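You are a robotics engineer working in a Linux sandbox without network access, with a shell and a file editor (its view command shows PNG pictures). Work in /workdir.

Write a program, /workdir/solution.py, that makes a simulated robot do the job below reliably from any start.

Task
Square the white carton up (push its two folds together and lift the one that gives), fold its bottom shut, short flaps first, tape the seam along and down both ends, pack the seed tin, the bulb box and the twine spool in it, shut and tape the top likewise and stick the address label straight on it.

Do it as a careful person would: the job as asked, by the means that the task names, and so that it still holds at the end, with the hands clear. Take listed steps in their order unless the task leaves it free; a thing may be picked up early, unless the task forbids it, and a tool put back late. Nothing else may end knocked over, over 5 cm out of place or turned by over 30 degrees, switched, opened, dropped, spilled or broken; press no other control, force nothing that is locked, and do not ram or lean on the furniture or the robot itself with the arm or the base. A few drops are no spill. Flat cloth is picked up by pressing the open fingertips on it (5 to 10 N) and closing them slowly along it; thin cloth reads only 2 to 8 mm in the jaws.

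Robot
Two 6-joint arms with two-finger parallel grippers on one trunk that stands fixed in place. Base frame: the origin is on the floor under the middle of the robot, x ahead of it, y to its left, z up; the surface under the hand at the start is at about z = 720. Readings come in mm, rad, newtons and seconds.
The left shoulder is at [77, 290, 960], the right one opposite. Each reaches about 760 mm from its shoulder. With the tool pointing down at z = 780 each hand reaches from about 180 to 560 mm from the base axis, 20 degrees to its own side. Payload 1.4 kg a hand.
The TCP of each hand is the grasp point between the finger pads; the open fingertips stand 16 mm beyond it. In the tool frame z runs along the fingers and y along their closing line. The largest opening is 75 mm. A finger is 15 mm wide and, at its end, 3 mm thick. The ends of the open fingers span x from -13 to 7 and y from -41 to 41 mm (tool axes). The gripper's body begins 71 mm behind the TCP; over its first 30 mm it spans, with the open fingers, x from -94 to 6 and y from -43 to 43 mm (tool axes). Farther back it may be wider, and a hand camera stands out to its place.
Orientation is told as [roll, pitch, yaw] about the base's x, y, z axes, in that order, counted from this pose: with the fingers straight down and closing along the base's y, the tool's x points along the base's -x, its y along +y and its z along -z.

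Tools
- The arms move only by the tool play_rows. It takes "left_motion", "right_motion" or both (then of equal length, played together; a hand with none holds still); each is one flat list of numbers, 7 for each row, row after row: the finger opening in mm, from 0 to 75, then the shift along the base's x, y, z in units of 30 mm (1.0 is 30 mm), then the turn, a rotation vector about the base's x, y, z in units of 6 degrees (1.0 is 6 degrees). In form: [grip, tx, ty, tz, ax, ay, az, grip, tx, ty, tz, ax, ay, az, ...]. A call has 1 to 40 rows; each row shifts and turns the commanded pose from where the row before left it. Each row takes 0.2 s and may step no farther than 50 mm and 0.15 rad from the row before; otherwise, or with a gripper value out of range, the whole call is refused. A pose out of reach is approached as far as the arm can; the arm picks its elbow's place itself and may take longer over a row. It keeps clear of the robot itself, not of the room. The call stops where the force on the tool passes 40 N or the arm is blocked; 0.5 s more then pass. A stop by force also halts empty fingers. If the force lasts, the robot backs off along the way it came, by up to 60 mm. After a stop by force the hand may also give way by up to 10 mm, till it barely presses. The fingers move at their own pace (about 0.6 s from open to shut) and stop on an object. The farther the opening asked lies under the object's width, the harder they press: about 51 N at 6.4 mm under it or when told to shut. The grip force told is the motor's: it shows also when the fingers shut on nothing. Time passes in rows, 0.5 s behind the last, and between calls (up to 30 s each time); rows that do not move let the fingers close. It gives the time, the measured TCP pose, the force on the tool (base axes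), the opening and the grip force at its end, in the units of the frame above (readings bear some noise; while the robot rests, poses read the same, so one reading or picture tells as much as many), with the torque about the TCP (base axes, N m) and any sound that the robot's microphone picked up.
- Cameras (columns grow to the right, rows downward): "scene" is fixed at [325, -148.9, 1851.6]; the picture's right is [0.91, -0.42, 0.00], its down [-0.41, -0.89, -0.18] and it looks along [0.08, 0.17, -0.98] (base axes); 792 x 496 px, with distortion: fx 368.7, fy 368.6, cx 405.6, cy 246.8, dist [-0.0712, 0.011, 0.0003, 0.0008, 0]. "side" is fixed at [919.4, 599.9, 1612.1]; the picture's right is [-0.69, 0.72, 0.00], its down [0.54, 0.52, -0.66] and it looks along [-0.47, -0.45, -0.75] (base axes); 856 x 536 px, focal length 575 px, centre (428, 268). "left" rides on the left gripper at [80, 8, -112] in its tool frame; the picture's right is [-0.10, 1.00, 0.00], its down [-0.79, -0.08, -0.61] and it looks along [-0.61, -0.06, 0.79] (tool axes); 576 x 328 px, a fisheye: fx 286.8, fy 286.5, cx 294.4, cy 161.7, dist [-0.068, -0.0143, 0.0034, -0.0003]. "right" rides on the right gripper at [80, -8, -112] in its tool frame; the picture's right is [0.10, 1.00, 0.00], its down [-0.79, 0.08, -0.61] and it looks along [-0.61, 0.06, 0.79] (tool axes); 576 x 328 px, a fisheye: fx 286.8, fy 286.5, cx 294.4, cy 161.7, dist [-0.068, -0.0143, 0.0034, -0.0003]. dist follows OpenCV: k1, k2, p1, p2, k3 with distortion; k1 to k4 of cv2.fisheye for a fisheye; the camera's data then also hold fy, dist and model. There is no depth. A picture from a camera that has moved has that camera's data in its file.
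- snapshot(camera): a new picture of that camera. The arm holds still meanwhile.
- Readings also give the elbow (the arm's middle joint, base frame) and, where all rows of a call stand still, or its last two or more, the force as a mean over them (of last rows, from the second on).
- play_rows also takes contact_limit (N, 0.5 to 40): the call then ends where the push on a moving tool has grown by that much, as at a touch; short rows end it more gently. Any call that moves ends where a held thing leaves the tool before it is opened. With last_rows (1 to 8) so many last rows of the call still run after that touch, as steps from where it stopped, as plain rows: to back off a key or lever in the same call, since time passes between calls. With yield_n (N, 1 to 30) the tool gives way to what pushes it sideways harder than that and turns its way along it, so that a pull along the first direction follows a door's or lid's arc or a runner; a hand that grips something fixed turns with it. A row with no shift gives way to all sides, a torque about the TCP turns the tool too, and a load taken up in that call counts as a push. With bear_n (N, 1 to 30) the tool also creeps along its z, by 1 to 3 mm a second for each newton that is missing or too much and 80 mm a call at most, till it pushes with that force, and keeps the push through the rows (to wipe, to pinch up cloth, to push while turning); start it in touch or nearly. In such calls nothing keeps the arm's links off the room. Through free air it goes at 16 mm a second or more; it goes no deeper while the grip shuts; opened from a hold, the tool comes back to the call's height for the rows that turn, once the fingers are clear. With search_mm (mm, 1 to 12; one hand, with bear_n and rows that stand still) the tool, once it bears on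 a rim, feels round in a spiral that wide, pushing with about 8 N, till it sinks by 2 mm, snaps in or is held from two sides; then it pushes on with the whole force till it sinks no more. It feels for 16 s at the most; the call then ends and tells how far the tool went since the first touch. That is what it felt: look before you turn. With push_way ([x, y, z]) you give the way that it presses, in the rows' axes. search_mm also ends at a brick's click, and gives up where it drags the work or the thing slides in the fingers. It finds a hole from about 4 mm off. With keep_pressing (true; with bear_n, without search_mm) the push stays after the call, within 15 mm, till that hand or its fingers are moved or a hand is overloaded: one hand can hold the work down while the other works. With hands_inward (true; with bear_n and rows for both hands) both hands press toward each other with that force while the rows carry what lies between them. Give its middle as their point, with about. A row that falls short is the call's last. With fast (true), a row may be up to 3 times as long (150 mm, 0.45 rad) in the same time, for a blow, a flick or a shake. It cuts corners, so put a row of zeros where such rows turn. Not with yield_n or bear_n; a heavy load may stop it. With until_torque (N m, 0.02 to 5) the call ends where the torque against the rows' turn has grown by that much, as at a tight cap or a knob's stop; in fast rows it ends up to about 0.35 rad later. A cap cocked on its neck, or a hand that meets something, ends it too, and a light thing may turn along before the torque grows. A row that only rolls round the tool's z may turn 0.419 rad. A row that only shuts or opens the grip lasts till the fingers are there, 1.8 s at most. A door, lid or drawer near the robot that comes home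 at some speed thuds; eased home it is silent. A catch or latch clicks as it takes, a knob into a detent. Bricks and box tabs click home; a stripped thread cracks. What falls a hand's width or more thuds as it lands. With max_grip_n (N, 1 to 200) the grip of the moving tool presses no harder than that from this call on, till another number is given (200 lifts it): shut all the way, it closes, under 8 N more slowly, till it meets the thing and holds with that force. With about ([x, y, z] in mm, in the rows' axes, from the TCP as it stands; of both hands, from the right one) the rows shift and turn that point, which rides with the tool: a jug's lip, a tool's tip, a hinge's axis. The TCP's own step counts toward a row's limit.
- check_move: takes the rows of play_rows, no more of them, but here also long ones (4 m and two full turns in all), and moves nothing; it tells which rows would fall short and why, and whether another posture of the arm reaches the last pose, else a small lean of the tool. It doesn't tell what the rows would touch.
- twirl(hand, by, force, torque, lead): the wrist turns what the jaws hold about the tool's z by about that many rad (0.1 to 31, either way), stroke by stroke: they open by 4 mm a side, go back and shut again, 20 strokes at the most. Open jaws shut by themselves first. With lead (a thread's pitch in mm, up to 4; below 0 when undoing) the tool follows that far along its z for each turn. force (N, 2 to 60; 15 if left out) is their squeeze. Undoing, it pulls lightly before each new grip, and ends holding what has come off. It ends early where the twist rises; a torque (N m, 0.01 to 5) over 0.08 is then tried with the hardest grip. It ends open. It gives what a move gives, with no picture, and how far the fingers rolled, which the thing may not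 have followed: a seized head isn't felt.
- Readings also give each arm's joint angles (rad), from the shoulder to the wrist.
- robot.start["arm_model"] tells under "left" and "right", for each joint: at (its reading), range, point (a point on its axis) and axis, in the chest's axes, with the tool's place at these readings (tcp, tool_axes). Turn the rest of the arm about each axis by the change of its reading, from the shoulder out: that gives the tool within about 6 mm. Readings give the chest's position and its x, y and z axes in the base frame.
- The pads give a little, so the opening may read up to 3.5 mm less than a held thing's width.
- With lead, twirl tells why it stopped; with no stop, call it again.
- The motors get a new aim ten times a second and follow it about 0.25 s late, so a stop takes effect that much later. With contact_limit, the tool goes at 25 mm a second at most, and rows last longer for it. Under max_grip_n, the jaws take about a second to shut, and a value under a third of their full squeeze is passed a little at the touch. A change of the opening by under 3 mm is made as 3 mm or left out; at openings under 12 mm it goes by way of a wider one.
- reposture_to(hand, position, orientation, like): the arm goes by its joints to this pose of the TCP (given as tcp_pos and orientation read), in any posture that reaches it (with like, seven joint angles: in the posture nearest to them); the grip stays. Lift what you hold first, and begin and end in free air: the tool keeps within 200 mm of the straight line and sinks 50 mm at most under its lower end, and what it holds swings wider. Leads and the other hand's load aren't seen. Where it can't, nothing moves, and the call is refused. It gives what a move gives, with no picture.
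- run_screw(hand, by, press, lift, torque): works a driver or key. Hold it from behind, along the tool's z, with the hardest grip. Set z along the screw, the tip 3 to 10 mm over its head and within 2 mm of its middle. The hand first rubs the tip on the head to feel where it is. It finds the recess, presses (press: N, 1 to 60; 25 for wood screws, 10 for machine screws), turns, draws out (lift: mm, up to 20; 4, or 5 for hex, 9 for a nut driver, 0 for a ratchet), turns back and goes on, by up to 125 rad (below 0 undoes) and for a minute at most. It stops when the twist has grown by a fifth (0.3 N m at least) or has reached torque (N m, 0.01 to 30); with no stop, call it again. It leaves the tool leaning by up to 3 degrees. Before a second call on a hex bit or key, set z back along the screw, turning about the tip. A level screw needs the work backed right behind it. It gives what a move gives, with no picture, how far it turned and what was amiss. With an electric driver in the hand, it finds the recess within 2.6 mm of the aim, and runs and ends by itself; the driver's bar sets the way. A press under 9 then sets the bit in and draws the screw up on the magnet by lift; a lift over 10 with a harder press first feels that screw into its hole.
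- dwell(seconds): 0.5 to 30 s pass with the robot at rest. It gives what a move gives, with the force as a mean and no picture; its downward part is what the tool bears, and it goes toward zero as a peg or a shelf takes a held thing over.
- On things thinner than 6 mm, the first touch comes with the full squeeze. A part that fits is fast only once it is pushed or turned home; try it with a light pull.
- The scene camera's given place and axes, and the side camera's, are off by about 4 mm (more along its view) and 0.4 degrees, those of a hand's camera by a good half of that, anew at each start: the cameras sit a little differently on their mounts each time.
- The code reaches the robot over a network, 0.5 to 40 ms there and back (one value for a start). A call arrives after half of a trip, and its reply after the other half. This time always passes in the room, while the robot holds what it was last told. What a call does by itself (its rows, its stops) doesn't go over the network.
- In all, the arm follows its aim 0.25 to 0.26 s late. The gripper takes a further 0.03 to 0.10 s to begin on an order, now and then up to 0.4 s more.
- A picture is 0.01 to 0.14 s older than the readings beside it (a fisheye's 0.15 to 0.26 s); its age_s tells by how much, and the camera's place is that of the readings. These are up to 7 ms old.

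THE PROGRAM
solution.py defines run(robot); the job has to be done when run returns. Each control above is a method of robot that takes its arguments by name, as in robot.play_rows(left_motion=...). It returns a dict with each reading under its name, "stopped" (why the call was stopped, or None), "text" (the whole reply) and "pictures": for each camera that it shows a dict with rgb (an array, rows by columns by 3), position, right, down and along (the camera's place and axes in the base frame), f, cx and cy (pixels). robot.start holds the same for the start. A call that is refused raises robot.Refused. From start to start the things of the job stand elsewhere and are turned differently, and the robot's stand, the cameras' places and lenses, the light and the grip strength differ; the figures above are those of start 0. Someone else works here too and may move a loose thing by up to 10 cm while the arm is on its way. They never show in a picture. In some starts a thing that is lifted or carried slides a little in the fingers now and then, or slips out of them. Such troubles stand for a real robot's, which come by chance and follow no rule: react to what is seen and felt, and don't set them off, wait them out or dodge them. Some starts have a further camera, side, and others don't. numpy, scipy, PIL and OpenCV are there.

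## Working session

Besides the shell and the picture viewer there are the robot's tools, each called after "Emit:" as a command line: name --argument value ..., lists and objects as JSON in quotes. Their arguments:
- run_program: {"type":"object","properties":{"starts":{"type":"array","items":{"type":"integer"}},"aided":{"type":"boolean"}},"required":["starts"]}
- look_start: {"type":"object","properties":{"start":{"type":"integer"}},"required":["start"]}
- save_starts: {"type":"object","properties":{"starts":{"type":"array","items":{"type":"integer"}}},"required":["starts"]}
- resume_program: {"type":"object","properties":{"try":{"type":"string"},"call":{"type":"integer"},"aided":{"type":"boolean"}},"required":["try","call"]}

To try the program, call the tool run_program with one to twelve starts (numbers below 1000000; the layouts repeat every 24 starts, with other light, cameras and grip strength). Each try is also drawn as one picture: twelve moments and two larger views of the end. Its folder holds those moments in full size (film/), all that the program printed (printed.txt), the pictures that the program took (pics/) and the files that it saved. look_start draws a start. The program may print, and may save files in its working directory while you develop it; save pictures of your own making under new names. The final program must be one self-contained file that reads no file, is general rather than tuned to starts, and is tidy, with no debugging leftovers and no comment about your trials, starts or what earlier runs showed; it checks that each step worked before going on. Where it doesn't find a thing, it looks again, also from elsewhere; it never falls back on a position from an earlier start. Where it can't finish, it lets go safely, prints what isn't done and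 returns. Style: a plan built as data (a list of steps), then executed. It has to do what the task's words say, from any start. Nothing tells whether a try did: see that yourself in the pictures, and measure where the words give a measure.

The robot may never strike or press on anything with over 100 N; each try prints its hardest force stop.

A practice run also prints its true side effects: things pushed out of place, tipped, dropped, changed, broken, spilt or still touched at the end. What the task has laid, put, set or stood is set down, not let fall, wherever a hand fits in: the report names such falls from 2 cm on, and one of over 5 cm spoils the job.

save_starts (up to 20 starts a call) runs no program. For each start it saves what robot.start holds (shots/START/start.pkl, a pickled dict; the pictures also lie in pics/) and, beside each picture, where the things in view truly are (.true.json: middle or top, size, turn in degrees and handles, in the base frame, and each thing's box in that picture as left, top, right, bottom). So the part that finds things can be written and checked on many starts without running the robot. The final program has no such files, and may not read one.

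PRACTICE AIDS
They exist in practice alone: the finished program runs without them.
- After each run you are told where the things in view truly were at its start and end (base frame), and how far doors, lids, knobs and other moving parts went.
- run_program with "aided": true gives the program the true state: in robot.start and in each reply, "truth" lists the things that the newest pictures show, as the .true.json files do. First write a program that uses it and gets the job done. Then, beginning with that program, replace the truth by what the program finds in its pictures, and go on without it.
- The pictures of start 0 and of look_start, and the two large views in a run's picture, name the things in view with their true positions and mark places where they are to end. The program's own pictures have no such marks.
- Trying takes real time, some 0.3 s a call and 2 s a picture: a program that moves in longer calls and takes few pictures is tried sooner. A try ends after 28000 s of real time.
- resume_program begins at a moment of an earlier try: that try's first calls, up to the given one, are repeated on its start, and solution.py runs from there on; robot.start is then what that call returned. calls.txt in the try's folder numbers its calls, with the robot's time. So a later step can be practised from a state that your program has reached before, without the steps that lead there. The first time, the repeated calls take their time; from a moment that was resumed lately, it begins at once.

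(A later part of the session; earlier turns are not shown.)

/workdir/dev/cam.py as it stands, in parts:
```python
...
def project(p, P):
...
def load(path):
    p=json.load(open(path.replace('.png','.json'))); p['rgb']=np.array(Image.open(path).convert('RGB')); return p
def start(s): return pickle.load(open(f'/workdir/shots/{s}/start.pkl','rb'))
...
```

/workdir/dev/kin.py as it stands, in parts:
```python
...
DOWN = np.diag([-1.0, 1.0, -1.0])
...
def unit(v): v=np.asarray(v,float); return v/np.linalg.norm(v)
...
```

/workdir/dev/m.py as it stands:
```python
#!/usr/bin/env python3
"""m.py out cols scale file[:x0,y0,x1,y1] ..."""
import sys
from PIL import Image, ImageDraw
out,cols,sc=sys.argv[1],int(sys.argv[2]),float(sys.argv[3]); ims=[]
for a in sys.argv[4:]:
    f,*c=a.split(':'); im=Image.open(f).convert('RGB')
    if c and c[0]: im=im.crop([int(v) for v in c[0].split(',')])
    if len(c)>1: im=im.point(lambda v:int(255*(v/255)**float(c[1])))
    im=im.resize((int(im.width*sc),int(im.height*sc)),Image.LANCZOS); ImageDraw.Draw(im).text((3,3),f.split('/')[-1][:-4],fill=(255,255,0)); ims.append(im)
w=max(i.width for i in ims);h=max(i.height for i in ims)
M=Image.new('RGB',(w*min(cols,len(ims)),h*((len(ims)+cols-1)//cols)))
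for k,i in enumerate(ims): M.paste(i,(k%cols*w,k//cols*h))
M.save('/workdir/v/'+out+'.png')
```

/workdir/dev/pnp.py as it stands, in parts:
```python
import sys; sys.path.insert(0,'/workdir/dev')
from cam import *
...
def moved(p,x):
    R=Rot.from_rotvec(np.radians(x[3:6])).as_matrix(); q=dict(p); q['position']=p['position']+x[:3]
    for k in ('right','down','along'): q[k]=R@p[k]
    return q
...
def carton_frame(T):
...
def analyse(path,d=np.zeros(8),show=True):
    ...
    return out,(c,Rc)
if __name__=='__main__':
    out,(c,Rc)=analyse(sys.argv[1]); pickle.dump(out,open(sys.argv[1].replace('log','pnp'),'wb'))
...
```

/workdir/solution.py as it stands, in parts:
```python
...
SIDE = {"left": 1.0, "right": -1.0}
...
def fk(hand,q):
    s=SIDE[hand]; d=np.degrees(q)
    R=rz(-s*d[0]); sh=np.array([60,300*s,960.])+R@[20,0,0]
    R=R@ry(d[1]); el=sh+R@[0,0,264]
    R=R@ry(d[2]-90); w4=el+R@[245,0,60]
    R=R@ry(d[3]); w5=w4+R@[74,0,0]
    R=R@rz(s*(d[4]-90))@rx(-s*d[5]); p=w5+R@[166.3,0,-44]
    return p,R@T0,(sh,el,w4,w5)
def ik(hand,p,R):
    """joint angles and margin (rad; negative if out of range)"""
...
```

Emit:
run_program --starts '[0,7,13]' --aided true

```text
start 0: the program ran to its end; ended at 232 s after 161 calls; force stops 0; side effects: none; picture: runs/006_start0/film.png
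truly, at the start (base frame, mm): white carton middle [476.0, 57.0, 722.0], turned -87.0 degrees; seed tin middle [485.0, -249.0, 734.0], turned 23.0 degrees; white carton inside top [432.0, 54.0, 798.0], turned -87.0 degrees; bulb box middle [499.0, -374.0, 740.0], turned 75.0 degrees; twine spool middle [468.0, 494.0, 740.0], turned 86.0 degrees; address label middle [682.0, -255.0, 795.0], turned -96.0 degrees; white carton back bottom flap middle [395.0, -98.0, 731.0], turned to 0.0 degrees (shut 90.0, open 0.0); white carton back wall middle [484.0, -93.0, 731.0], turned to 178.0 degrees (shut 90.0, open 0.0); white carton left bottom flap middle [390.0, 82.0, 728.0], turned to 0.0 degrees (shut 90.0, open 0.0); white carton front bottom flap middle [388.0, 52.0, 722.0], turned to 0.0 degrees (shut 90.0, open 0.0); white carton back top flap middle [572.0, -89.0, 731.0], turned to 0.0 degrees (shut 90.0, open 0.0); white carton left wall middle [475.0, 87.0, 728.0], turned to 2.0 degrees (shut 90.0, open 0.0); white carton left top flap middle [560.0, 91.0, 728.0], turned to 0.0 degrees (shut 90.0, open 0.0); white carton front top flap middle [565.0, 61.0, 722.0], turned to 0.0 degrees (shut 90.0, open 0.0); label feeder middle [708.0, -258.0, 757.0], turned -96.0 degrees; red tape gun middle [597.0, 334.0, 749.0], turned 7.0 degrees
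truly, at the end (base frame, mm): white carton middle [476.0, 57.0, 722.0], turned -87.0 degrees; seed tin middle [485.0, -249.0, 734.0], turned 23.0 degrees; white carton inside top [432.0, 54.0, 798.0], turned -87.0 degrees; bulb box middle [499.0, -374.0, 740.0], turned 75.0 degrees; twine spool middle [468.0, 494.0, 740.0], turned 86.0 degrees; address label middle [682.0, -255.0, 795.0], turned -96.0 degrees; red tape gun middle [597.0, 334.0, 749.0], turned 7.0 degrees; white carton right bottom flap middle [400.0, -127.0, 724.0], turned to -0.0 degrees (shut 90.0, open 0.0); white carton right wall middle [485.0, -123.0, 724.0], turned to 2.0 degrees (shut 90.0, open 0.0); white carton back bottom flap middle [395.0, -98.0, 731.0], turned to 0.0 degrees (shut 90.0, open 0.0); white carton back wall middle [484.0, -93.0, 731.0], turned to 178.0 degrees (shut 90.0, open 0.0); white carton left wall middle [475.0, 87.0, 728.0], turned to 2.0 degrees (shut 90.0, open 0.0); white carton left bottom flap middle [390.0, 82.0, 728.0], turned to 0.0 degrees (shut 90.0, open 0.0); white carton left top flap middle [560.0, 91.0, 728.0], turned to 0.0 degrees (shut 90.0, open 0.0); white carton back top flap middle [572.0, -89.0, 731.0], turned to 0.0 degrees (shut 90.0, open 0.0); label feeder middle [708.0, -258.0, 757.0], turned -96.0 degrees
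truly, parts that move: white carton back bottom flap turns from 90 (shut) to 0 (open) degrees: 0 at the start, 0 to 0 on the way, 0 at the end; white carton back wall turns from 90 (shut) to 0 (open) degrees: 178 at the start, 178 to 178 on the way, 178 at the end; white carton left bottom flap turns from 90 (shut) to 0 (open) degrees: 0 at the start, 0 to 0 on the way, 0 at the end; white carton front bottom flap turns from 90 (shut) to 0 (open) degrees: 0 at the start, 0 to 0 on the way, 0 at the end; white carton back top flap turns from 90 (shut) to 0 (open) degrees: 0 at the start, 0 to 0 on the way, 0 at the end; white carton left wall turns from 90 (shut) to 0 (open) degrees: 2 at the start, 2 to 2 on the way, 2 at the end; white carton left top flap turns from 90 (shut) to 0 (open) degrees: 0 at the start, 0 to 0 on the way, 0 at the end; white carton front top flap turns from 90 (shut) to 0 (open) degrees: 0 at the start, 0 to 0 on the way, 0 at the end

start 7: the program ran to its end; ended at 231 s after 161 calls; force stops 0; side effects: none; picture: runs/006_start7/film.png
truly, at the start (base frame, mm): white carton middle [515.0, 53.0, 722.0], turned -87.0 degrees; seed tin middle [326.0, -227.0, 734.0], turned 20.0 degrees; white carton inside top [470.0, 51.0, 798.0], turned -87.0 degrees; bulb box middle [345.0, -427.0, 740.0], turned 106.0 degrees; twine spool middle [397.0, 501.0, 740.0], turned -17.0 degrees; address label middle [545.0, -335.0, 795.0], turned -88.0 degrees; white carton back bottom flap middle [434.0, -101.0, 731.0], turned to 0.0 degrees (shut 90.0, open 0.0); white carton back wall middle [523.0, -96.0, 731.0], turned to 178.0 degrees (shut 90.0, open 0.0); label feeder middle [571.0, -334.0, 757.0], turned -88.0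 degrees; red tape gun middle [530.0, 327.0, 749.0], turned 21.0 degrees; white carton front bottom flap middle [426.0, 49.0, 722.0], turned to 0.0 degrees (shut 90.0, open 0.0); white carton back top flap middle [612.0, -91.0, 731.0], turned to 0.0 degrees (shut 90.0, open 0.0); white carton left bottom flap middle [428.0, 79.0, 728.0], turned to 0.0 degrees (shut 90.0, open 0.0); white carton left wall middle [513.0, 84.0, 728.0], turned to 2.0 degrees (shut 90.0, open 0.0); white carton front top flap middle [603.0, 58.0, 722.0], turned to 0.0 degrees (shut 90.0, open 0.0); white carton left top flap middle [598.0, 88.0, 728.0], turned to 0.0 degrees (shut 90.0, open 0.0)
truly, at the end (base frame, mm): white carton middle [515.0, 53.0, 722.0], turned -87.0 degrees; seed tin middle [326.0, -227.0, 734.0], turned 20.0 degrees; white carton inside top [470.0, 51.0, 798.0], turned -87.0 degrees; bulb box middle [345.0, -427.0, 740.0], turned 106.0 degrees; twine spool middle [397.0, 501.0, 740.0], turned -17.0 degrees; address label middle [545.0, -335.0, 795.0], turned -88.0 degrees; red tape gun middle [530.0, 327.0, 749.0], turned 21.0 degrees; label feeder middle [571.0, -334.0, 757.0], turned -88.0 degrees; white carton right bottom flap middle [440.0, -131.0, 724.0], turned to -0.0 degrees (shut 90.0, open 0.0); white carton right wall middle [525.0, -127.0, 724.0], turned to 2.0 degrees (shut 90.0, open 0.0); white carton back bottom flap middle [434.0, -101.0, 731.0], turned to 0.0 degrees (shut 90.0, open 0.0); white carton left bottom flap middle [428.0, 79.0, 728.0], turned to 0.0 degrees (shut 90.0, open 0.0); white carton back wall middle [523.0, -96.0, 731.0], turned to 178.0 degrees (shut 90.0, open 0.0); white carton left wall middle [513.0, 84.0, 728.0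], turned to 2.0 degrees (shut 90.0, open 0.0); white carton front bottom flap middle [426.0, 49.0, 722.0], turned to 0.0 degrees (shut 90.0, open 0.0); white carton left top flap middle [598.0, 88.0, 728.0], turned to 0.0 degrees (shut 90.0, open 0.0)
truly, parts that move: white carton back bottom flap turns from 90 (shut) to 0 (open) degrees: 0 at the start, 0 to 0 on the way, 0 at the end; white carton back wall turns from 90 (shut) to 0 (open) degrees: 178 at the start, 178 to 178 on the way, 178 at the end; white carton front bottom flap turns from 90 (shut) to 0 (open) degrees: 0 at the start, 0 to 0 on the way, 0 at the end; white carton back top flap turns from 90 (shut) to 0 (open) degrees: 0 at the start, 0 to 0 on the way, 0 at the end; white carton left bottom flap turns from 90 (shut) to 0 (open) degrees: 0 at the start, 0 to 0 on the way, 0 at the end; white carton left wall turns from 90 (shut) to 0 (open) degrees: 2 at the start, 2 to 2 on the way, 2 at the end; white carton front top flap turns from 90 (shut) to 0 (open) degrees: 0 at the start, 0 to 0 on the way, 0 at the end; white carton left top flap turns from 90 (shut) to 0 (open) degrees: 0 at the start, 0 to 0 on the way, 0 at the end

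start 13: the program ran to its end; ended at 218 s after 161 calls; force stops 0; side effects: none; picture: runs/006_start13/film.png
truly, at the start (base frame, mm): white carton middle [403.0, 0.0, 722.0], turned -92.0 degrees; seed tin middle [359.0, -512.0, 734.0], turned -133.0 degrees; white carton inside top [358.0, 2.0, 798.0], turned -92.0 degrees; bulb box middle [345.0, -626.0, 740.0], turned 168.0 degrees; twine spool middle [380.0, 401.0, 740.0], turned 134.0 degrees; address label middle [553.0, -380.0, 795.0], turned -79.0 degrees; red tape gun middle [442.0, 209.0, 749.0], turned 9.0 degrees; white carton left wall middle [404.0, 31.0, 728.0], turned to 2.0 degrees (shut 90.0, open 0.0); white carton left bottom flap middle [319.0, 33.0, 728.0], turned to 0.0 degrees (shut 90.0, open 0.0)
truly, at the end (base frame, mm): white carton middle [403.0, 0.0, 722.0], turned -92.0 degrees; seed tin middle [359.0, -512.0, 734.0], turned -133.0 degrees; white carton inside top [358.0, 2.0, 798.0], turned -92.0 degrees; bulb box middle [345.0, -626.0, 740.0], turned 168.0 degrees; twine spool middle [380.0, 401.0, 740.0], turned 134.0 degrees; address label middle [553.0, -380.0, 795.0], turned -79.0 degrees; label feeder middle [578.0, -375.0, 757.0], turned -79.0 degrees; red tape gun middle [442.0, 209.0, 749.0], turned 9.0 degrees; white carton right top flap middle [483.0, -182.0, 724.0], turned to -0.0 degrees (shut 90.0, open 0.0); white carton right wall middle [398.0, -180.0, 724.0], turned to 2.0 degrees (shut 90.0, open 0.0); white carton back top flap middle [488.0, -152.0, 731.0], turned to 0.0 degrees (shut 90.0, open 0.0); white carton back wall middle [399.0, -149.0, 731.0], turned to 178.0 degrees (shut 90.0, open 0.0); white carton right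 bottom flap middle [313.0, -177.0, 724.0], turned to -0.0 degrees (shut 90.0, open 0.0); white carton back bottom flap middle [310.0, -147.0, 731.0], turned to 0.0 degrees (shut 90.0, open 0.0); white carton left top flap middle [489.0, 28.0, 728.0], turned to 0.0 degrees (shut 90.0, open 0.0); white carton left wall middle [404.0, 31.0, 728.0], turned to 2.0 degrees (shut 90.0, open 0.0)
truly, parts that move: white carton left wall turns from 90 (shut) to 0 (open) degrees: 2 at the start, 2 to 2 on the way, 2 at the end; white carton left bottom flap turns from 90 (shut) to 0 (open) degrees: 0 at the start, 0 to 0 on the way, 0 at the end; white carton left top flap turns from 90 (shut) to 0 (open) degrees: 0 at the start, 0 to 0 on the way, 0 at the end; white carton front top flap turns from 90 (shut) to 0 (open) degrees: 0 at the start, 0 to 0 on the way, 0 at the end; white carton front bottom flap turns from 90 (shut) to 0 (open) degrees: 0 at the start, 0 to 0 on the way, 0 at the end; white carton right wall turns from 90 (shut) to 0 (open) degrees: 2 at the start, 2 to 2 on the way, 2 at the end; white carton back top flap turns from 90 (shut) to 0 (open) degrees: 0 at the start, 0 to 0 on the way, 0 at the end; white carton back wall turns from 90 (shut) to 0 (open) degrees: 178 at the start, 178 to 178 on the way, 178 at the end
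```

```bash
cd /workdir; cp solution.py dev/probe_calib.py; cat > dev/fiterr.py <<'EOF'
import sys,os; sys.path.insert(0,'/workdir/dev')
from pnp import *
f=lambda v,w=5,p=1:' '.join(f'{x:{w}.{p}f}' for x in v)
D=[]
for s in (0,7,13):
    fn=f'/workdir/runs/006_start{s}/pnp.pkl'
    if not os.path.exists(fn):
        O,_=analyse(fn.replace('pnp','log'),np.array([0,0,.4,-1.8,0,-.4,-.3,.4]),False); pickle.dump(O,open(fn,'wb'))
    O=pickle.load(open(fn,'rb'))
    for h in SIDE: D.append((s,h,[o for o in O if o['h']==h and o['med']<0.4 and o['n']>100]))
def res(x,h,O,mode):
    r=[]
    for o in O:
        p,R=o['pose']; q=ik(h,p,R)[0]; d=x[:6].copy()
        if mode>=1: d=d+x[12:18]*np.clip((q-o['qc'])/np.radians([.35,1.2,1.1,1.2,.8,.8]),-1,1)
        p1,R1,_=fk(h,q+np.radians(d)); c=np.array([80,8*SIDE[h],-112.])
        Rt=Rot.from_rotvec(np.radians(o['w'])).as_matrix()@R; pt=p+o['dt']
        Rm=R1@Rot.from_rotvec(np.radians(x[9:12])).as_matrix(); pc=p1+R1@(c+x[6:9]); far=np.array([-40,0,100.])
        r.append(np.r_[pc+Rm@(far-c)-(pt+Rt@far),np.degrees(Rot.from_matrix(Rt.T@Rm).as_rotvec())*3])
    return np.array(r)
if __name__=='__main__':
  for s,h,O in D:
    for mode in (0,1):
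        g=lambda x:np.r_[res(x,h,O,mode).ravel(),x[6:9]/2,x[9:12]/.25,x[12:]*.01]
        x=least_squares(g,np.zeros(18),loss='soft_l1').x; r=res(x,h,O,mode)
        print(s,h[0],len(O),'off',f(x[:6]),'cam',f(x[6:9],4),'| bl',f(x[12:],5,2),'| rms',f(np.median(abs(r),0)*1.48/[1,1,1,3,3,3],4))
EOF
python3 dev/fiterr.py
```

```text
dims [-0.0 -0.0  0.3 -0.3  0.1 -0.2 -0.0  0.0]
dims [ 0.0  0.0  0.2 -0.1  0.0 -0.3 -0.0 -0.3]
dims [ 0.0 -0.0  0.0 -0.1  0.1 -0.3  0.2 -0.3]
0 l 22 off  -1.4   3.1  -3.1   5.0  -0.0  -4.5 cam  0.4  1.0  0.9 | bl  0.00  0.00  0.00  0.00  0.00  0.00 | rms  3.5  2.5  3.2  0.5  0.6  0.2
0 l 22 off  -1.5   3.1  -3.3   5.1   0.1  -4.5 cam  0.3  0.6  1.2 | bl  0.15  0.36  0.36  0.55 -0.16  0.12 | rms  2.2  2.2  2.0  0.5  0.4  0.1
0 r 22 off  -2.4   0.9  -0.9   2.4  -4.5   0.9 cam -0.3  1.4  0.6 | bl  0.00  0.00  0.00  0.00  0.00  0.00 | rms  2.9  3.2  1.3  0.6  0.3  0.2
0 r 22 off  -2.3   1.2  -1.3   2.5  -4.5   1.0 cam  0.1  1.8 -0.0 | bl  0.22  0.07  0.07  0.29  0.04  0.12 | rms  2.1  2.8  0.9  0.5  0.5  0.2
7 l 24 off  -0.4   0.1   0.4  -0.0  -0.4  -1.2 cam -2.4  2.5  3.4 | bl  0.00  0.00  0.00  0.00  0.00  0.00 | rms  1.1  1.3  1.2  0.3  0.3  0.3
7 l 24 off  -0.5  -0.0   0.4   0.1  -0.5  -1.3 cam -2.8  2.4  3.9 | bl  0.20  0.15  0.08  0.13  0.12  0.12 | rms  0.9  0.9  1.0  0.3  0.2  0.2
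7 r 24 off   1.7  -0.8   1.9  -3.1   2.5   2.5 cam  0.3  0.9 -4.7 | bl  0.00  0.00  0.00  0.00  0.00  0.00 | rms  2.1  1.8  1.8  0.4  0.5  0.4
7 r 24 off   1.7  -0.7   1.8  -3.1   2.4   2.6 cam  0.5  0.7 -5.3 | bl  0.22  0.01  0.20  0.06  0.19  0.03 | rms  1.5  1.7  1.7  0.4  0.5  0.4
13 l 24 off  -0.1   0.9  -1.1   2.2   2.8  -3.0 cam  1.6  0.3  4.6 | bl  0.00  0.00  0.00  0.00  0.00  0.00 | rms  2.1  3.3  3.7  0.6  0.5  0.3
13 l 24 off  -0.0   0.9  -1.2   2.3   2.9  -2.9 cam  1.8  0.4  4.5 | bl  0.09  0.08  0.02  0.09  0.02  0.20 | rms  2.2  3.1  3.6  0.5  0.6  0.3
13 r 24 off   1.1  -0.0   0.6  -1.0   2.7   3.7 cam  1.1  4.6 -0.1 | bl  0.00  0.00  0.00  0.00  0.00  0.00 | rms  0.7  1.4  1.5  0.5  0.2  0.2
13 r 24 off   1.1   0.0   0.5  -1.0   2.7   3.8 cam  1.2  4.6 -0.4 | bl  0.13 -0.04 -0.11 -0.14  0.09  0.12 | rms  0.7  1.1  1.6  0.4  0.3  0.2
```

```bash
cd /workdir; cat > dev/fiterr2.py <<'EOF'
import sys; sys.path.insert(0,'/workdir/dev')
from fiterr import *
def model(x,h,o,terms):
    p,R=o['pose']; q=ik(h,p,R)[0]; d=x[:6].copy()
    d=d+x[12]*np.clip((q-o['qc'])/np.radians([.35,1.2,1.1,1.2,.8,.8]),-1,1)*[1,0,0,0,1,1]
    if 'gain' in terms: d=d+x[13:19]*(q-np.radians([30,30,85,45,90,0]))
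    if 'grav' in terms:
        _,_,(sh,el,w4,w5)=fk(h,q); com=p-R[:,2]*100-R[:,0]*40; rad=unit((w5-sh)*[1,1,0]); 
        d=d+x[19:25]*np.array([0,(com-sh)@rad/300-1,(com-el)@rad/300-1,(com-w4)@rad/150,(R[:,2]@np.cross([0,0,1],rad))*SIDE[h],0])
    p1,R1,_=fk(h,q+np.radians(d))
    if 'base' in terms:
        B=Rot.from_rotvec(np.radians([x[28],x[29],0])).as_matrix(); b=np.array([60,300*SIDE[h],960]); p1=b+B@(p1-b)+x[25:28]; R1=B@R1
    return p1,R1
def res(x,h,O,terms):
    r=[]
    for o in O:
        p,R=o['pose']; p1,R1=model(x,h,o,terms); c=np.array([80,8*SIDE[h],-112.])
        Rt=Rot.from_rotvec(np.radians(o['w'])).as_matrix()@R; pt=p+o['dt']
        Rm=R1@Rot.from_rotvec(np.radians(x[9:12])).as_matrix(); pc=p1+R1@(c+x[6:9]); far=np.array([-40,0,100.])
        r.append(np.r_[pc+Rm@(far-c)-(pt+Rt@far),np.degrees(Rot.from_matrix(Rt.T@Rm).as_rotvec())*3])
    return np.array(r)
for s,h,O in D:
    dt=np.array([o['dt'] for o in O]); print(s,h,'dTCP mean',dt.mean(0),'sd',dt.std(0))
    for terms in (['gain'],['grav'],['base'],['gain','grav','base']):
        g=lambda x:np.r_[res(x,h,O,terms).ravel(),x[6:9]/2,x[9:12]/.25,x[12:]*.1]
        x=least_squares(g,np.zeros(30),loss='soft_l1').x; r=res(x,h,O,terms)
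        print('  ',f(x[:6],4),'b',f(x[12:13],4,2),*([f(x[13:19],4)] if 'gain' in terms else []),'|',*([f(x[20:24],4)] if 'grav' in terms else []),'|',*([f(x[25:30],4)] if 'base' in terms else []),'| rms',f(np.median(abs(r),0)*1.48/[1,1,1,3,3,3],3))
EOF
python3 dev/fiterr2.py
```

```text
0 left dTCP mean [  3.0  13.0 -12.5] sd [ 2.3  5.0  5.4]
   -1.5  3.6 -3.4  4.7  0.1 -4.5 b 0.20 -1.3 -1.6 -0.4 -0.7  0.6 -0.0 | | | rms 1.3 1.0 1.1 0.4 0.6 0.3
   -1.5  3.7 -3.0  4.3  0.2 -4.5 b 0.20 | -1.5  1.5  1.4  1.2 | | rms 1.8 1.2 1.4 0.4 0.6 0.2
   -0.1  1.3  0.4  4.3 -0.3 -3.0 b 0.23 | | 19.1  2.2 -6.2 -0.1 -1.2 | rms 1.4 1.4 1.3 0.3 0.3 0.2
    0.0  0.9  0.4  4.4 -0.0 -3.1 b 0.25 -0.1 -0.8 -0.3 -0.2  0.2  0.1 |  1.2 -0.2  1.3 -0.6 | 19.1  2.5 -8.3 -0.6 -1.5 | rms 1.1 0.9 1.1 0.2 0.2 0.2
0 right dTCP mean [-0.9 -4.8 -1.5] sd [ 5.4  5.0  8.5]
   -2.3  1.3 -1.2  2.5 -4.3  1.1 b 0.22 -0.2 -0.4 -0.4 -1.2  0.3  0.1 | | | rms 1.5 1.9 1.3 0.6 0.4 0.2
   -2.2  1.3 -1.1  2.2 -4.4  1.0 b 0.24 | -0.0  1.2  0.5  0.4 | | rms 1.1 2.3 0.8 0.4 0.3 0.2
   -1.0  0.8  0.5  1.4 -4.9  2.3 b 0.15 | |  9.2 -6.6  1.1 -0.7 -0.6 | rms 1.3 0.9 1.3 0.2 0.2 0.2
   -1.0  1.7  0.8  0.6 -4.8  2.4 b 0.18  0.0  0.3 -0.3 -0.0  0.9  0.1 | -0.6  0.7  1.1 -1.4 |  8.2 -6.8  5.8 -0.3 -1.1 | rms 0.7 1.0 1.2 0.2 0.2 0.1
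7 left dTCP mean [ 1.2  2.2 -5.0] sd [ 2.5  3.7  1.9]
   -0.5  0.2  0.7 -0.3 -0.5 -1.2 b 0.17 -0.5 -1.2 -0.9 -0.8 -0.1 -0.0 | | | rms 0.8 1.2 1.1 0.3 0.2 0.1
   -0.5  0.1  0.7 -0.2 -0.5 -1.2 b 0.18 | -0.6  1.4  0.4  0.1 | | rms 0.8 1.1 0.9 0.3 0.2 0.2
   -0.1 -0.4  0.7  0.5 -0.6 -0.7 b 0.18 | |  3.2  1.6 -6.7  0.0 -0.6 | rms 0.7 1.2 1.0 0.3 0.2 0.2
   -0.0 -0.9  1.9  0.3 -0.7 -0.7 b 0.17 -0.3 -0.3 -1.2 -1.4  3.4 -0.0 | -0.6  0.6 -1.0 -3.9 |  6.1  0.2 -9.6  0.0 -0.6 | rms 0.9 0.9 0.7 0.2 0.2 0.1
7 right dTCP mean [-4.4  7.3  2.6] sd [ 1.9  3.5  3.3]
    1.7 -1.5  2.6 -3.2  2.5  2.6 b 0.19  0.8  0.4 -0.5 -0.4  0.1  0.0 | | | rms 1.1 1.1 1.3 0.5 0.4 0.5
    1.7 -1.4  2.2 -3.0  2.4  2.6 b 0.17 |  1.1  0.5 -0.2 -0.3 | | rms 1.0 1.7 1.2 0.4 0.5 0.4
    0.9  0.8  0.0 -2.7  2.0  2.1 b 0.16 | | -11.3  2.9  1.6 -0.5 -0.8 | rms 1.0 0.8 0.9 0.2 0.2 0.3
    0.8  1.7 -0.2 -3.1  2.1  2.0 b 0.18 -0.1  0.2  0.1  0.2  0.9  0.1 | -0.4  0.8  0.8 -1.2 | -13.5  2.5  4.8 -0.3 -0.9 | rms 0.7 0.9 0.6 0.3 0.2 0.2
13 left dTCP mean [ 7.2  8.4 -6.9] sd [ 8.8  4.5  5.2]
    0.2  1.5 -1.6  2.0  2.8 -2.9 b 0.15 -1.1 -1.5 -0.2 -0.4  0.2 -0.1 | | | rms 1.8 2.1 1.9 0.9 0.6 0.3
    0.0  1.1 -1.1  1.9  2.9 -2.8 b 0.14 | -0.9  0.5  1.1  0.5 | | rms 1.3 3.1 1.8 0.9 0.5 0.2
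    0.8  0.2  0.6  2.1  2.6 -1.9 b 0.12 | | 10.6 -2.2 -8.0 -0.1 -1.2 | rms 1.5 1.1 1.4 0.5 0.3 0.3
    0.9  0.1  0.5  2.2  2.6 -2.0 b 0.15 -0.5 -0.5 -0.5  0.0 -0.0 -0.1 |  0.7  0.1  1.6 -0.3 | 10.3 -2.1 -10.1 -0.3 -1.4 | rms 1.6 0.9 0.8 0.5 0.3 0.3
13 right dTCP mean [-3.0  1.5 -0.8] sd [ 3.6  4.5  3.6]
    1.1  0.2  0.8 -1.4  2.7  3.8 b 0.12 -0.2 -0.4 -0.5 -0.4  0.4  0.0 | | | rms 0.9 1.2 1.1 0.4 0.3 0.2
    1.1 -0.0  0.6 -1.1  2.7  3.8 b 0.11 |  0.5  0.0  0.5  0.3 | | rms 0.8 1.1 1.1 0.4 0.4 0.2
    0.7  0.6  0.4 -1.4  2.4  3.7 b 0.11 | | -3.4  2.7  3.9 -0.5 -0.4 | rms 0.7 0.7 0.7 0.2 0.2 0.3
    0.7  1.0  0.4 -1.7  2.4  3.7 b 0.09 -0.3 -0.0 -0.2 -0.1  0.9  0.0 | -0.5  0.3  0.6 -1.0 | -4.8  1.7  5.4 -0.5 -0.4 | rms 0.6 0.6 0.6 0.2 0.1 0.2
```

```bash
cd /workdir
cat > dev/pnp2.py <<'EOF'
import sys,os; sys.path.insert(0,'/workdir/dev')
from pnp import *
f=lambda v,w=5,p=1:' '.join(f'{x:{w}.{p}f}' for x in v)
def flat2():
    zt=lambda a: 12.3 if a>-31 else 7+(a+180)/150*5.3
    S=[];names=[]
    def seg(p,q,n,ridge,name):
        k=int(np.hypot(q[0]-p[0],q[1]-p[1])/7)
        for t in (np.arange(k)+.5)/k:
            a,b=np.array(p)*(1-t)+np.array(q)*t; S.append([a,b,zt(a),n[0],n[1],0,ridge,len(names)])
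        names.append(name)
    for s in (1,-1):
        seg((-172,s*122.5),(-38,s*122.5),(0,s),0,f'se{s}'); seg((-24,s*126.5),(172,s*126.5),(0,s),0,f'le{s}')
        seg((-176.7,s*54),(-176.7,s*118),(-1,0),0,f'L{s}'); seg((177,s*56),(177,s*122),(1,0),0,f'R{s}')
        seg((-31.5,s*56),(-31.5,s*118),(1,0),1,f'slot{s}')
        seg((-170,s*47.5),(-40,s*47.5),(0,s),1,f'sc{s}'); seg((-20,s*51),(170,s*51),(0,s),1,f'lc{s}')
    seg((-180,-42),(-180,42),(-1,0),0,'Lf'); seg((180.4,-45),(180.4,45),(1,0),0,'Rf'); seg((-31,-40),(-31,40),(1,0),1,'mid')
    S=np.array(S); return S[:,:3],S[:,3:6],S[:,6]>0,S[:,7].astype(int),names
def edges2(g,p,P,N,ridge,w,mask):
    uv=project(p,P); T=np.cross(N,[0,0,1.]); t=project(p,P+T)-uv; t/=np.linalg.norm(t,axis=1)[:,None]+1e-9; n=np.stack([t[:,1],-t[:,0]],1)
    sc=((project(p,P+N)-uv)*n).sum(1); n*=np.sign(sc)[:,None]
    s=np.arange(-w-3,w+3.01,.25); pts=uv[:,None]+n[:,None]*s[None,:,None]
    v=np.mean([ndi.map_coordinates(g,[pts[...,1]+k*t[:,1:],pts[...,0]+k*t[:,:1]],order=1,cval=np.nan) for k in (-3,-1.5,0,1.5,3)],0)
    m=ndi.map_coordinates(mask,[pts[...,1],pts[...,0]],order=0,cval=0).min(1)
    dv=np.nan_to_num(np.where(ridge[:,None],(v[:,24:]+v[:,:-24])/2-v[:,12:-12],v[:,10:-14]-v[:,14:-10])); k=dv.argmax(1); i=np.arange(len(k))
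    ok=(dv[i,k]>2.5)&(k>0)&(k<dv.shape[1]-1)&(m>0)
    return pts[i,k+12],n,ok,abs(sc)
if __name__=='__main__':
  for s in (0,7,13):
    L=pickle.load(open(f'runs/006_start{s}/log.pkl','rb')); c,Rc=carton_frame(L[-1]['truth']); P,N,ridge,K,names=flat2(); P=P@Rc.T+c; N=N@Rc.T
    O=pickle.load(open(f'runs/006_start{s}/pnp.pkl','rb')); res=[[[],[]] for _ in names]
    for h in SIDE:
        E=[o for o in O if o['h']==h]; mx=np.percentile([o['cam']['rgb'].mean(2) for o in E],80,axis=0); mask=ndi.binary_erosion(mx>85,iterations=4).astype(np.uint8)
        for o in E:
            p=o['cam']; g=cv2.GaussianBlur(p['rgb'].astype(np.float32).mean(2),(0,0),0.8); x=np.zeros(6)
            d=p['position']-P; facing=((d*N).sum(1)>0)&~ridge
            for w in (4,3,2):
                e,n,ok0,sc=edges2(g,moved(p,x),P,N,ridge,w,mask); ok=ok0&~facing
                r=least_squares(lambda x:np.r_[((project(moved(p,x),P[ok])-e[ok])*n[ok]).sum(1),x*.01],x,loss='cauchy',f_scale=w/5); x=r.x
            e,n,ok0,sc=edges2(g,moved(p,x),P,N,ridge,5,mask)
            rr=((e-project(moved(p,x),P))*n).sum(1)/sc
            for k in range(len(names)):
                for fc in (0,1): res[k][fc]+=list(rr[ok0&(K==k)&(facing==fc)])
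            R=Rot.from_rotvec(np.radians(x[3:])); pt=o['pose'][0]+o['dt']
            o['dt']=p['position']+x[:3]+R.apply(pt-p['position'])-o['pose'][0]; o['w']=np.degrees((R*Rot.from_rotvec(np.radians(o['w']))).as_rotvec()); o['cam']=moved(p,x)
    print(s,' '.join(f"{n}:{np.median(r[0]):.1f}"+(f"/{np.median(r[1]):.1f}" if len(r[1])>20 else '') for n,r in zip(names,res)))
    pickle.dump(O,open(f'runs/006_start{s}/pnp.pkl','wb'))
EOF
python3 dev/pnp2.py 2>&1 | grep -v -i warn; sed -i "s/for terms in (.*/for terms in (['base'],['grav','base']):/" dev/fiterr2.py; python3 dev/fiterr2.py
```

```text
  rr=((e-project(moved(p,x),P))*n).sum(1)/sc
0 se1:0.0 le1:0.3 L1:0.0/2.0 R1:0.0/-1.4 slot1:0.6 sc1:-1.3 lc1:-0.5 se-1:0.3/0.0 le-1:0.0/-0.4 L-1:0.4/1.0 R-1:0.0/-1.3 slot-1:0.3 sc-1:-0.4 lc-1:0.0 Lf:0.0/2.5 Rf:0.0/-0.6 mid:-0.3
7 se1:0.0 le1:0.4 L1:0.0/2.1 R1:0.0 slot1:0.4 sc1:-1.3 lc1:-0.4 se-1:0.3/-0.5 le-1:0.0/-0.2 L-1:0.4/1.5 R-1:0.0 slot-1:0.3 sc-1:-0.2 lc-1:0.0 Lf:0.0/2.6 Rf:0.0/0.9 mid:0.0
13 se1:0.0 le1:0.3 L1:0.0/1.6 R1:0.0 slot1:0.5 sc1:-1.2 lc1:-0.4 se-1:0.3/-0.3 le-1:0.0/-0.4 L-1:0.3/0.9 R-1:0.0/-2.0 slot-1:0.4 sc-1:-0.3 lc-1:0.0 Lf:0.0/2.4 Rf:-0.6/-0.7 mid:0.0
0 left dTCP mean [  3.8  13.6 -11.1] sd [ 2.3  4.0  6.0]
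    0.1  1.5  0.1  4.4 -0.2 -3.0 b 0.19 | | 20.3  3.3 -2.2  0.1 -0.9 | rms 0.7 0.7 1.4 0.3 0.3 0.2
    0.1  1.8 -0.2  4.3 -0.1 -3.0 b 0.20 | -0.1  0.7  0.8 -0.0 | 18.6  4.3 -1.1 -0.1 -0.9 | rms 0.9 0.5 1.9 0.2 0.2 0.2
0 right dTCP mean [-0.3 -5.3 -1.4] sd [ 4.8  5.0  8.6]
   -1.1  0.5  0.7  1.3 -4.9  2.3 b 0.14 | |  9.8 -6.8  2.6 -0.7 -0.4 | rms 1.2 0.9 1.3 0.2 0.2 0.3
   -1.1  0.8  0.6  1.0 -4.8  2.3 b 0.14 |  0.2  0.2  0.9 -0.3 |  9.1 -7.0  4.4 -0.5 -0.6 | rms 0.6 0.9 1.2 0.2 0.2 0.2
7 left dTCP mean [ 2.2  2.7 -3.1] sd [ 1.9  2.5  1.5]
    0.1  1.0  0.3  0.2 -0.5 -0.7 b 0.16 | |  4.4  2.6 -0.8 -0.3 -0.8 | rms 0.5 0.9 0.9 0.2 0.1 0.1
    0.1  1.1  0.5  0.2 -0.5 -0.6 b 0.16 |  0.1  0.5  0.4 -0.3 |  4.6  2.9 -0.8 -0.5 -1.0 | rms 0.7 0.7 0.7 0.2 0.1 0.1
7 right dTCP mean [-3.7  6.4  2.9] sd [ 1.7  3.6  3.1]
    0.9  0.7  0.1 -2.7  1.8  2.2 b 0.15 | | -10.3  1.8  2.9 -0.5 -0.6 | rms 0.8 0.9 0.8 0.2 0.3 0.2
    0.8  1.5 -0.2 -3.0  1.9  2.0 b 0.16 | -0.1  0.4  0.7 -0.3 | -12.6  1.4  5.8 -0.2 -0.9 | rms 0.7 0.9 0.5 0.2 0.3 0.2
13 left dTCP mean [ 8.8 10.1 -4.0] sd [ 8.7  7.3  6.3]
    0.8  0.5  0.2  2.5  2.8 -2.0 b 0.14 | | 13.2 -3.1 -4.3 -0.2 -0.7 | rms 1.3 1.3 1.4 0.3 0.3 0.3
    0.8  0.8  0.4  2.6  2.8 -2.1 b 0.14 |  1.0  0.9  1.1 -0.7 | 13.2 -3.5 -5.5 -0.9 -1.3 | rms 1.2 1.0 1.5 0.3 0.3 0.3
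13 right dTCP mean [-2.5  1.3 -0.6] sd [ 3.3  3.7  3.4]
    0.7  0.3  0.5 -1.3  2.4  3.6 b 0.08 | | -3.0  2.3  4.6 -0.4 -0.2 | rms 0.5 0.7 0.9 0.2 0.1 0.3
    0.7  0.4  0.5 -1.4  2.5  3.6 b 0.06 |  0.2  0.2  0.8 -0.1 | -3.7  2.1  5.7 -0.3 -0.3 | rms 0.4 0.7 0.8 0.2 0.1 0.3
```

```bash
cd /workdir; python3 - <<'EOF'
import sys; sys.path.insert(0,'dev')
from pnp import *
# mean picture of fingers mapped onto tool planes
def toolcam(d,h):
    p=dict(d['pictures'][h]); R=Rot.from_euler('xyz',d[h+'_orientation']).as_matrix()@DOWN; t=np.array(d[h+'_tcp_pos'])
    p['position']=R.T@(p['position']-t)
    for k in ('right','down','along'): p[k]=R.T@p[k]
    return p
C={h:[toolcam(start(s),h) for s in range(24)] for h in SIDE}
np.set_printoptions(precision=4)
for h in SIDE: print(h,[np.mean([c[k] for c in C[h]],0) for k in ('position','right','down','along')],[(c['f'],c['cx'],c['cy']) for c in C[h][:4]])
def plane(cams,fn,ur,vr,s=0.25):
    U,V=np.meshgrid(np.arange(*ur,s),np.arange(vr[1],vr[0],-s)); ims=[]
    for c in cams:
        uv=project(c,fn(U,V)).astype(np.float32); ims.append(cv2.remap(c['rgb'],uv[...,0],uv[...,1],cv2.INTER_CUBIC))
    o=(255*(np.median(ims,0)/255)**.6).astype(np.uint8).copy()
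    for u in range(-100,100,10):
        for v in range(-100,40,10): cv2.circle(o,(int((u-ur[0])/s),int((vr[1]-v)/s)),3 if u==0 and v==0 else 1,(0,255,255),-1)
    return o
a=plane(C['left']+C['right'],lambda U,V:np.stack([0*U+6,U,V],-1),(-80,80),(-100,30))
b=plane(C['left'],lambda U,V:np.stack([U,0*U-37.5,V],-1),(-100,30),(-100,30))
cl=[]
for s in (0,7,13):
  for e in pickle.load(open(f'runs/006_start{s}/log.pkl','rb'))[::4]:
    if 'pic' in e:
        p=dict(e['pic']); t,R=e['pose'][e['hand']]; p['position']=R.T@(p['position']-t)
        for k in ('right','down','along'): p[k]=R.T@p[k]
        cl.append(p)
c=plane(cl,lambda U,V:np.stack([0*U+6,U,V],-1),(-60,60),(-100,30))
Image.fromarray(np.hstack([a,b,c])).save('v/a.png')
EOF
dev/m.py b 3 4 runs/004_start0/pics/026_scene.png:330,40,490,190:0.6 runs/004_start0/pics/031_scene.png:420,215,580,365:0.6 runs/004_start0/pics/015_right.png:410,200,570,328:0.6
```

```text
left [array([  79.5910,    7.7674, -111.8584]), array([-0.0975,  0.9952, -0.0002]), array([-0.7865, -0.0772, -0.6128]), array([-0.6099, -0.0596,  0.7903])] [(286.8, 294.4, 161.7), (286.8, 294.4, 161.7), (286.8, 294.4, 161.7), (286.8, 294.4, 161.7)]
right [array([  79.4976,   -7.7206, -112.1223]), array([ 0.0975,  0.9952, -0.0002]), array([-0.7865,  0.0769, -0.6127]), array([-0.6098,  0.0599,  0.7903])] [(286.8, 294.4, 161.7), (286.8, 294.4, 161.7), (286.8, 294.4, 161.7), (286.8, 294.4, 161.7)]
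```

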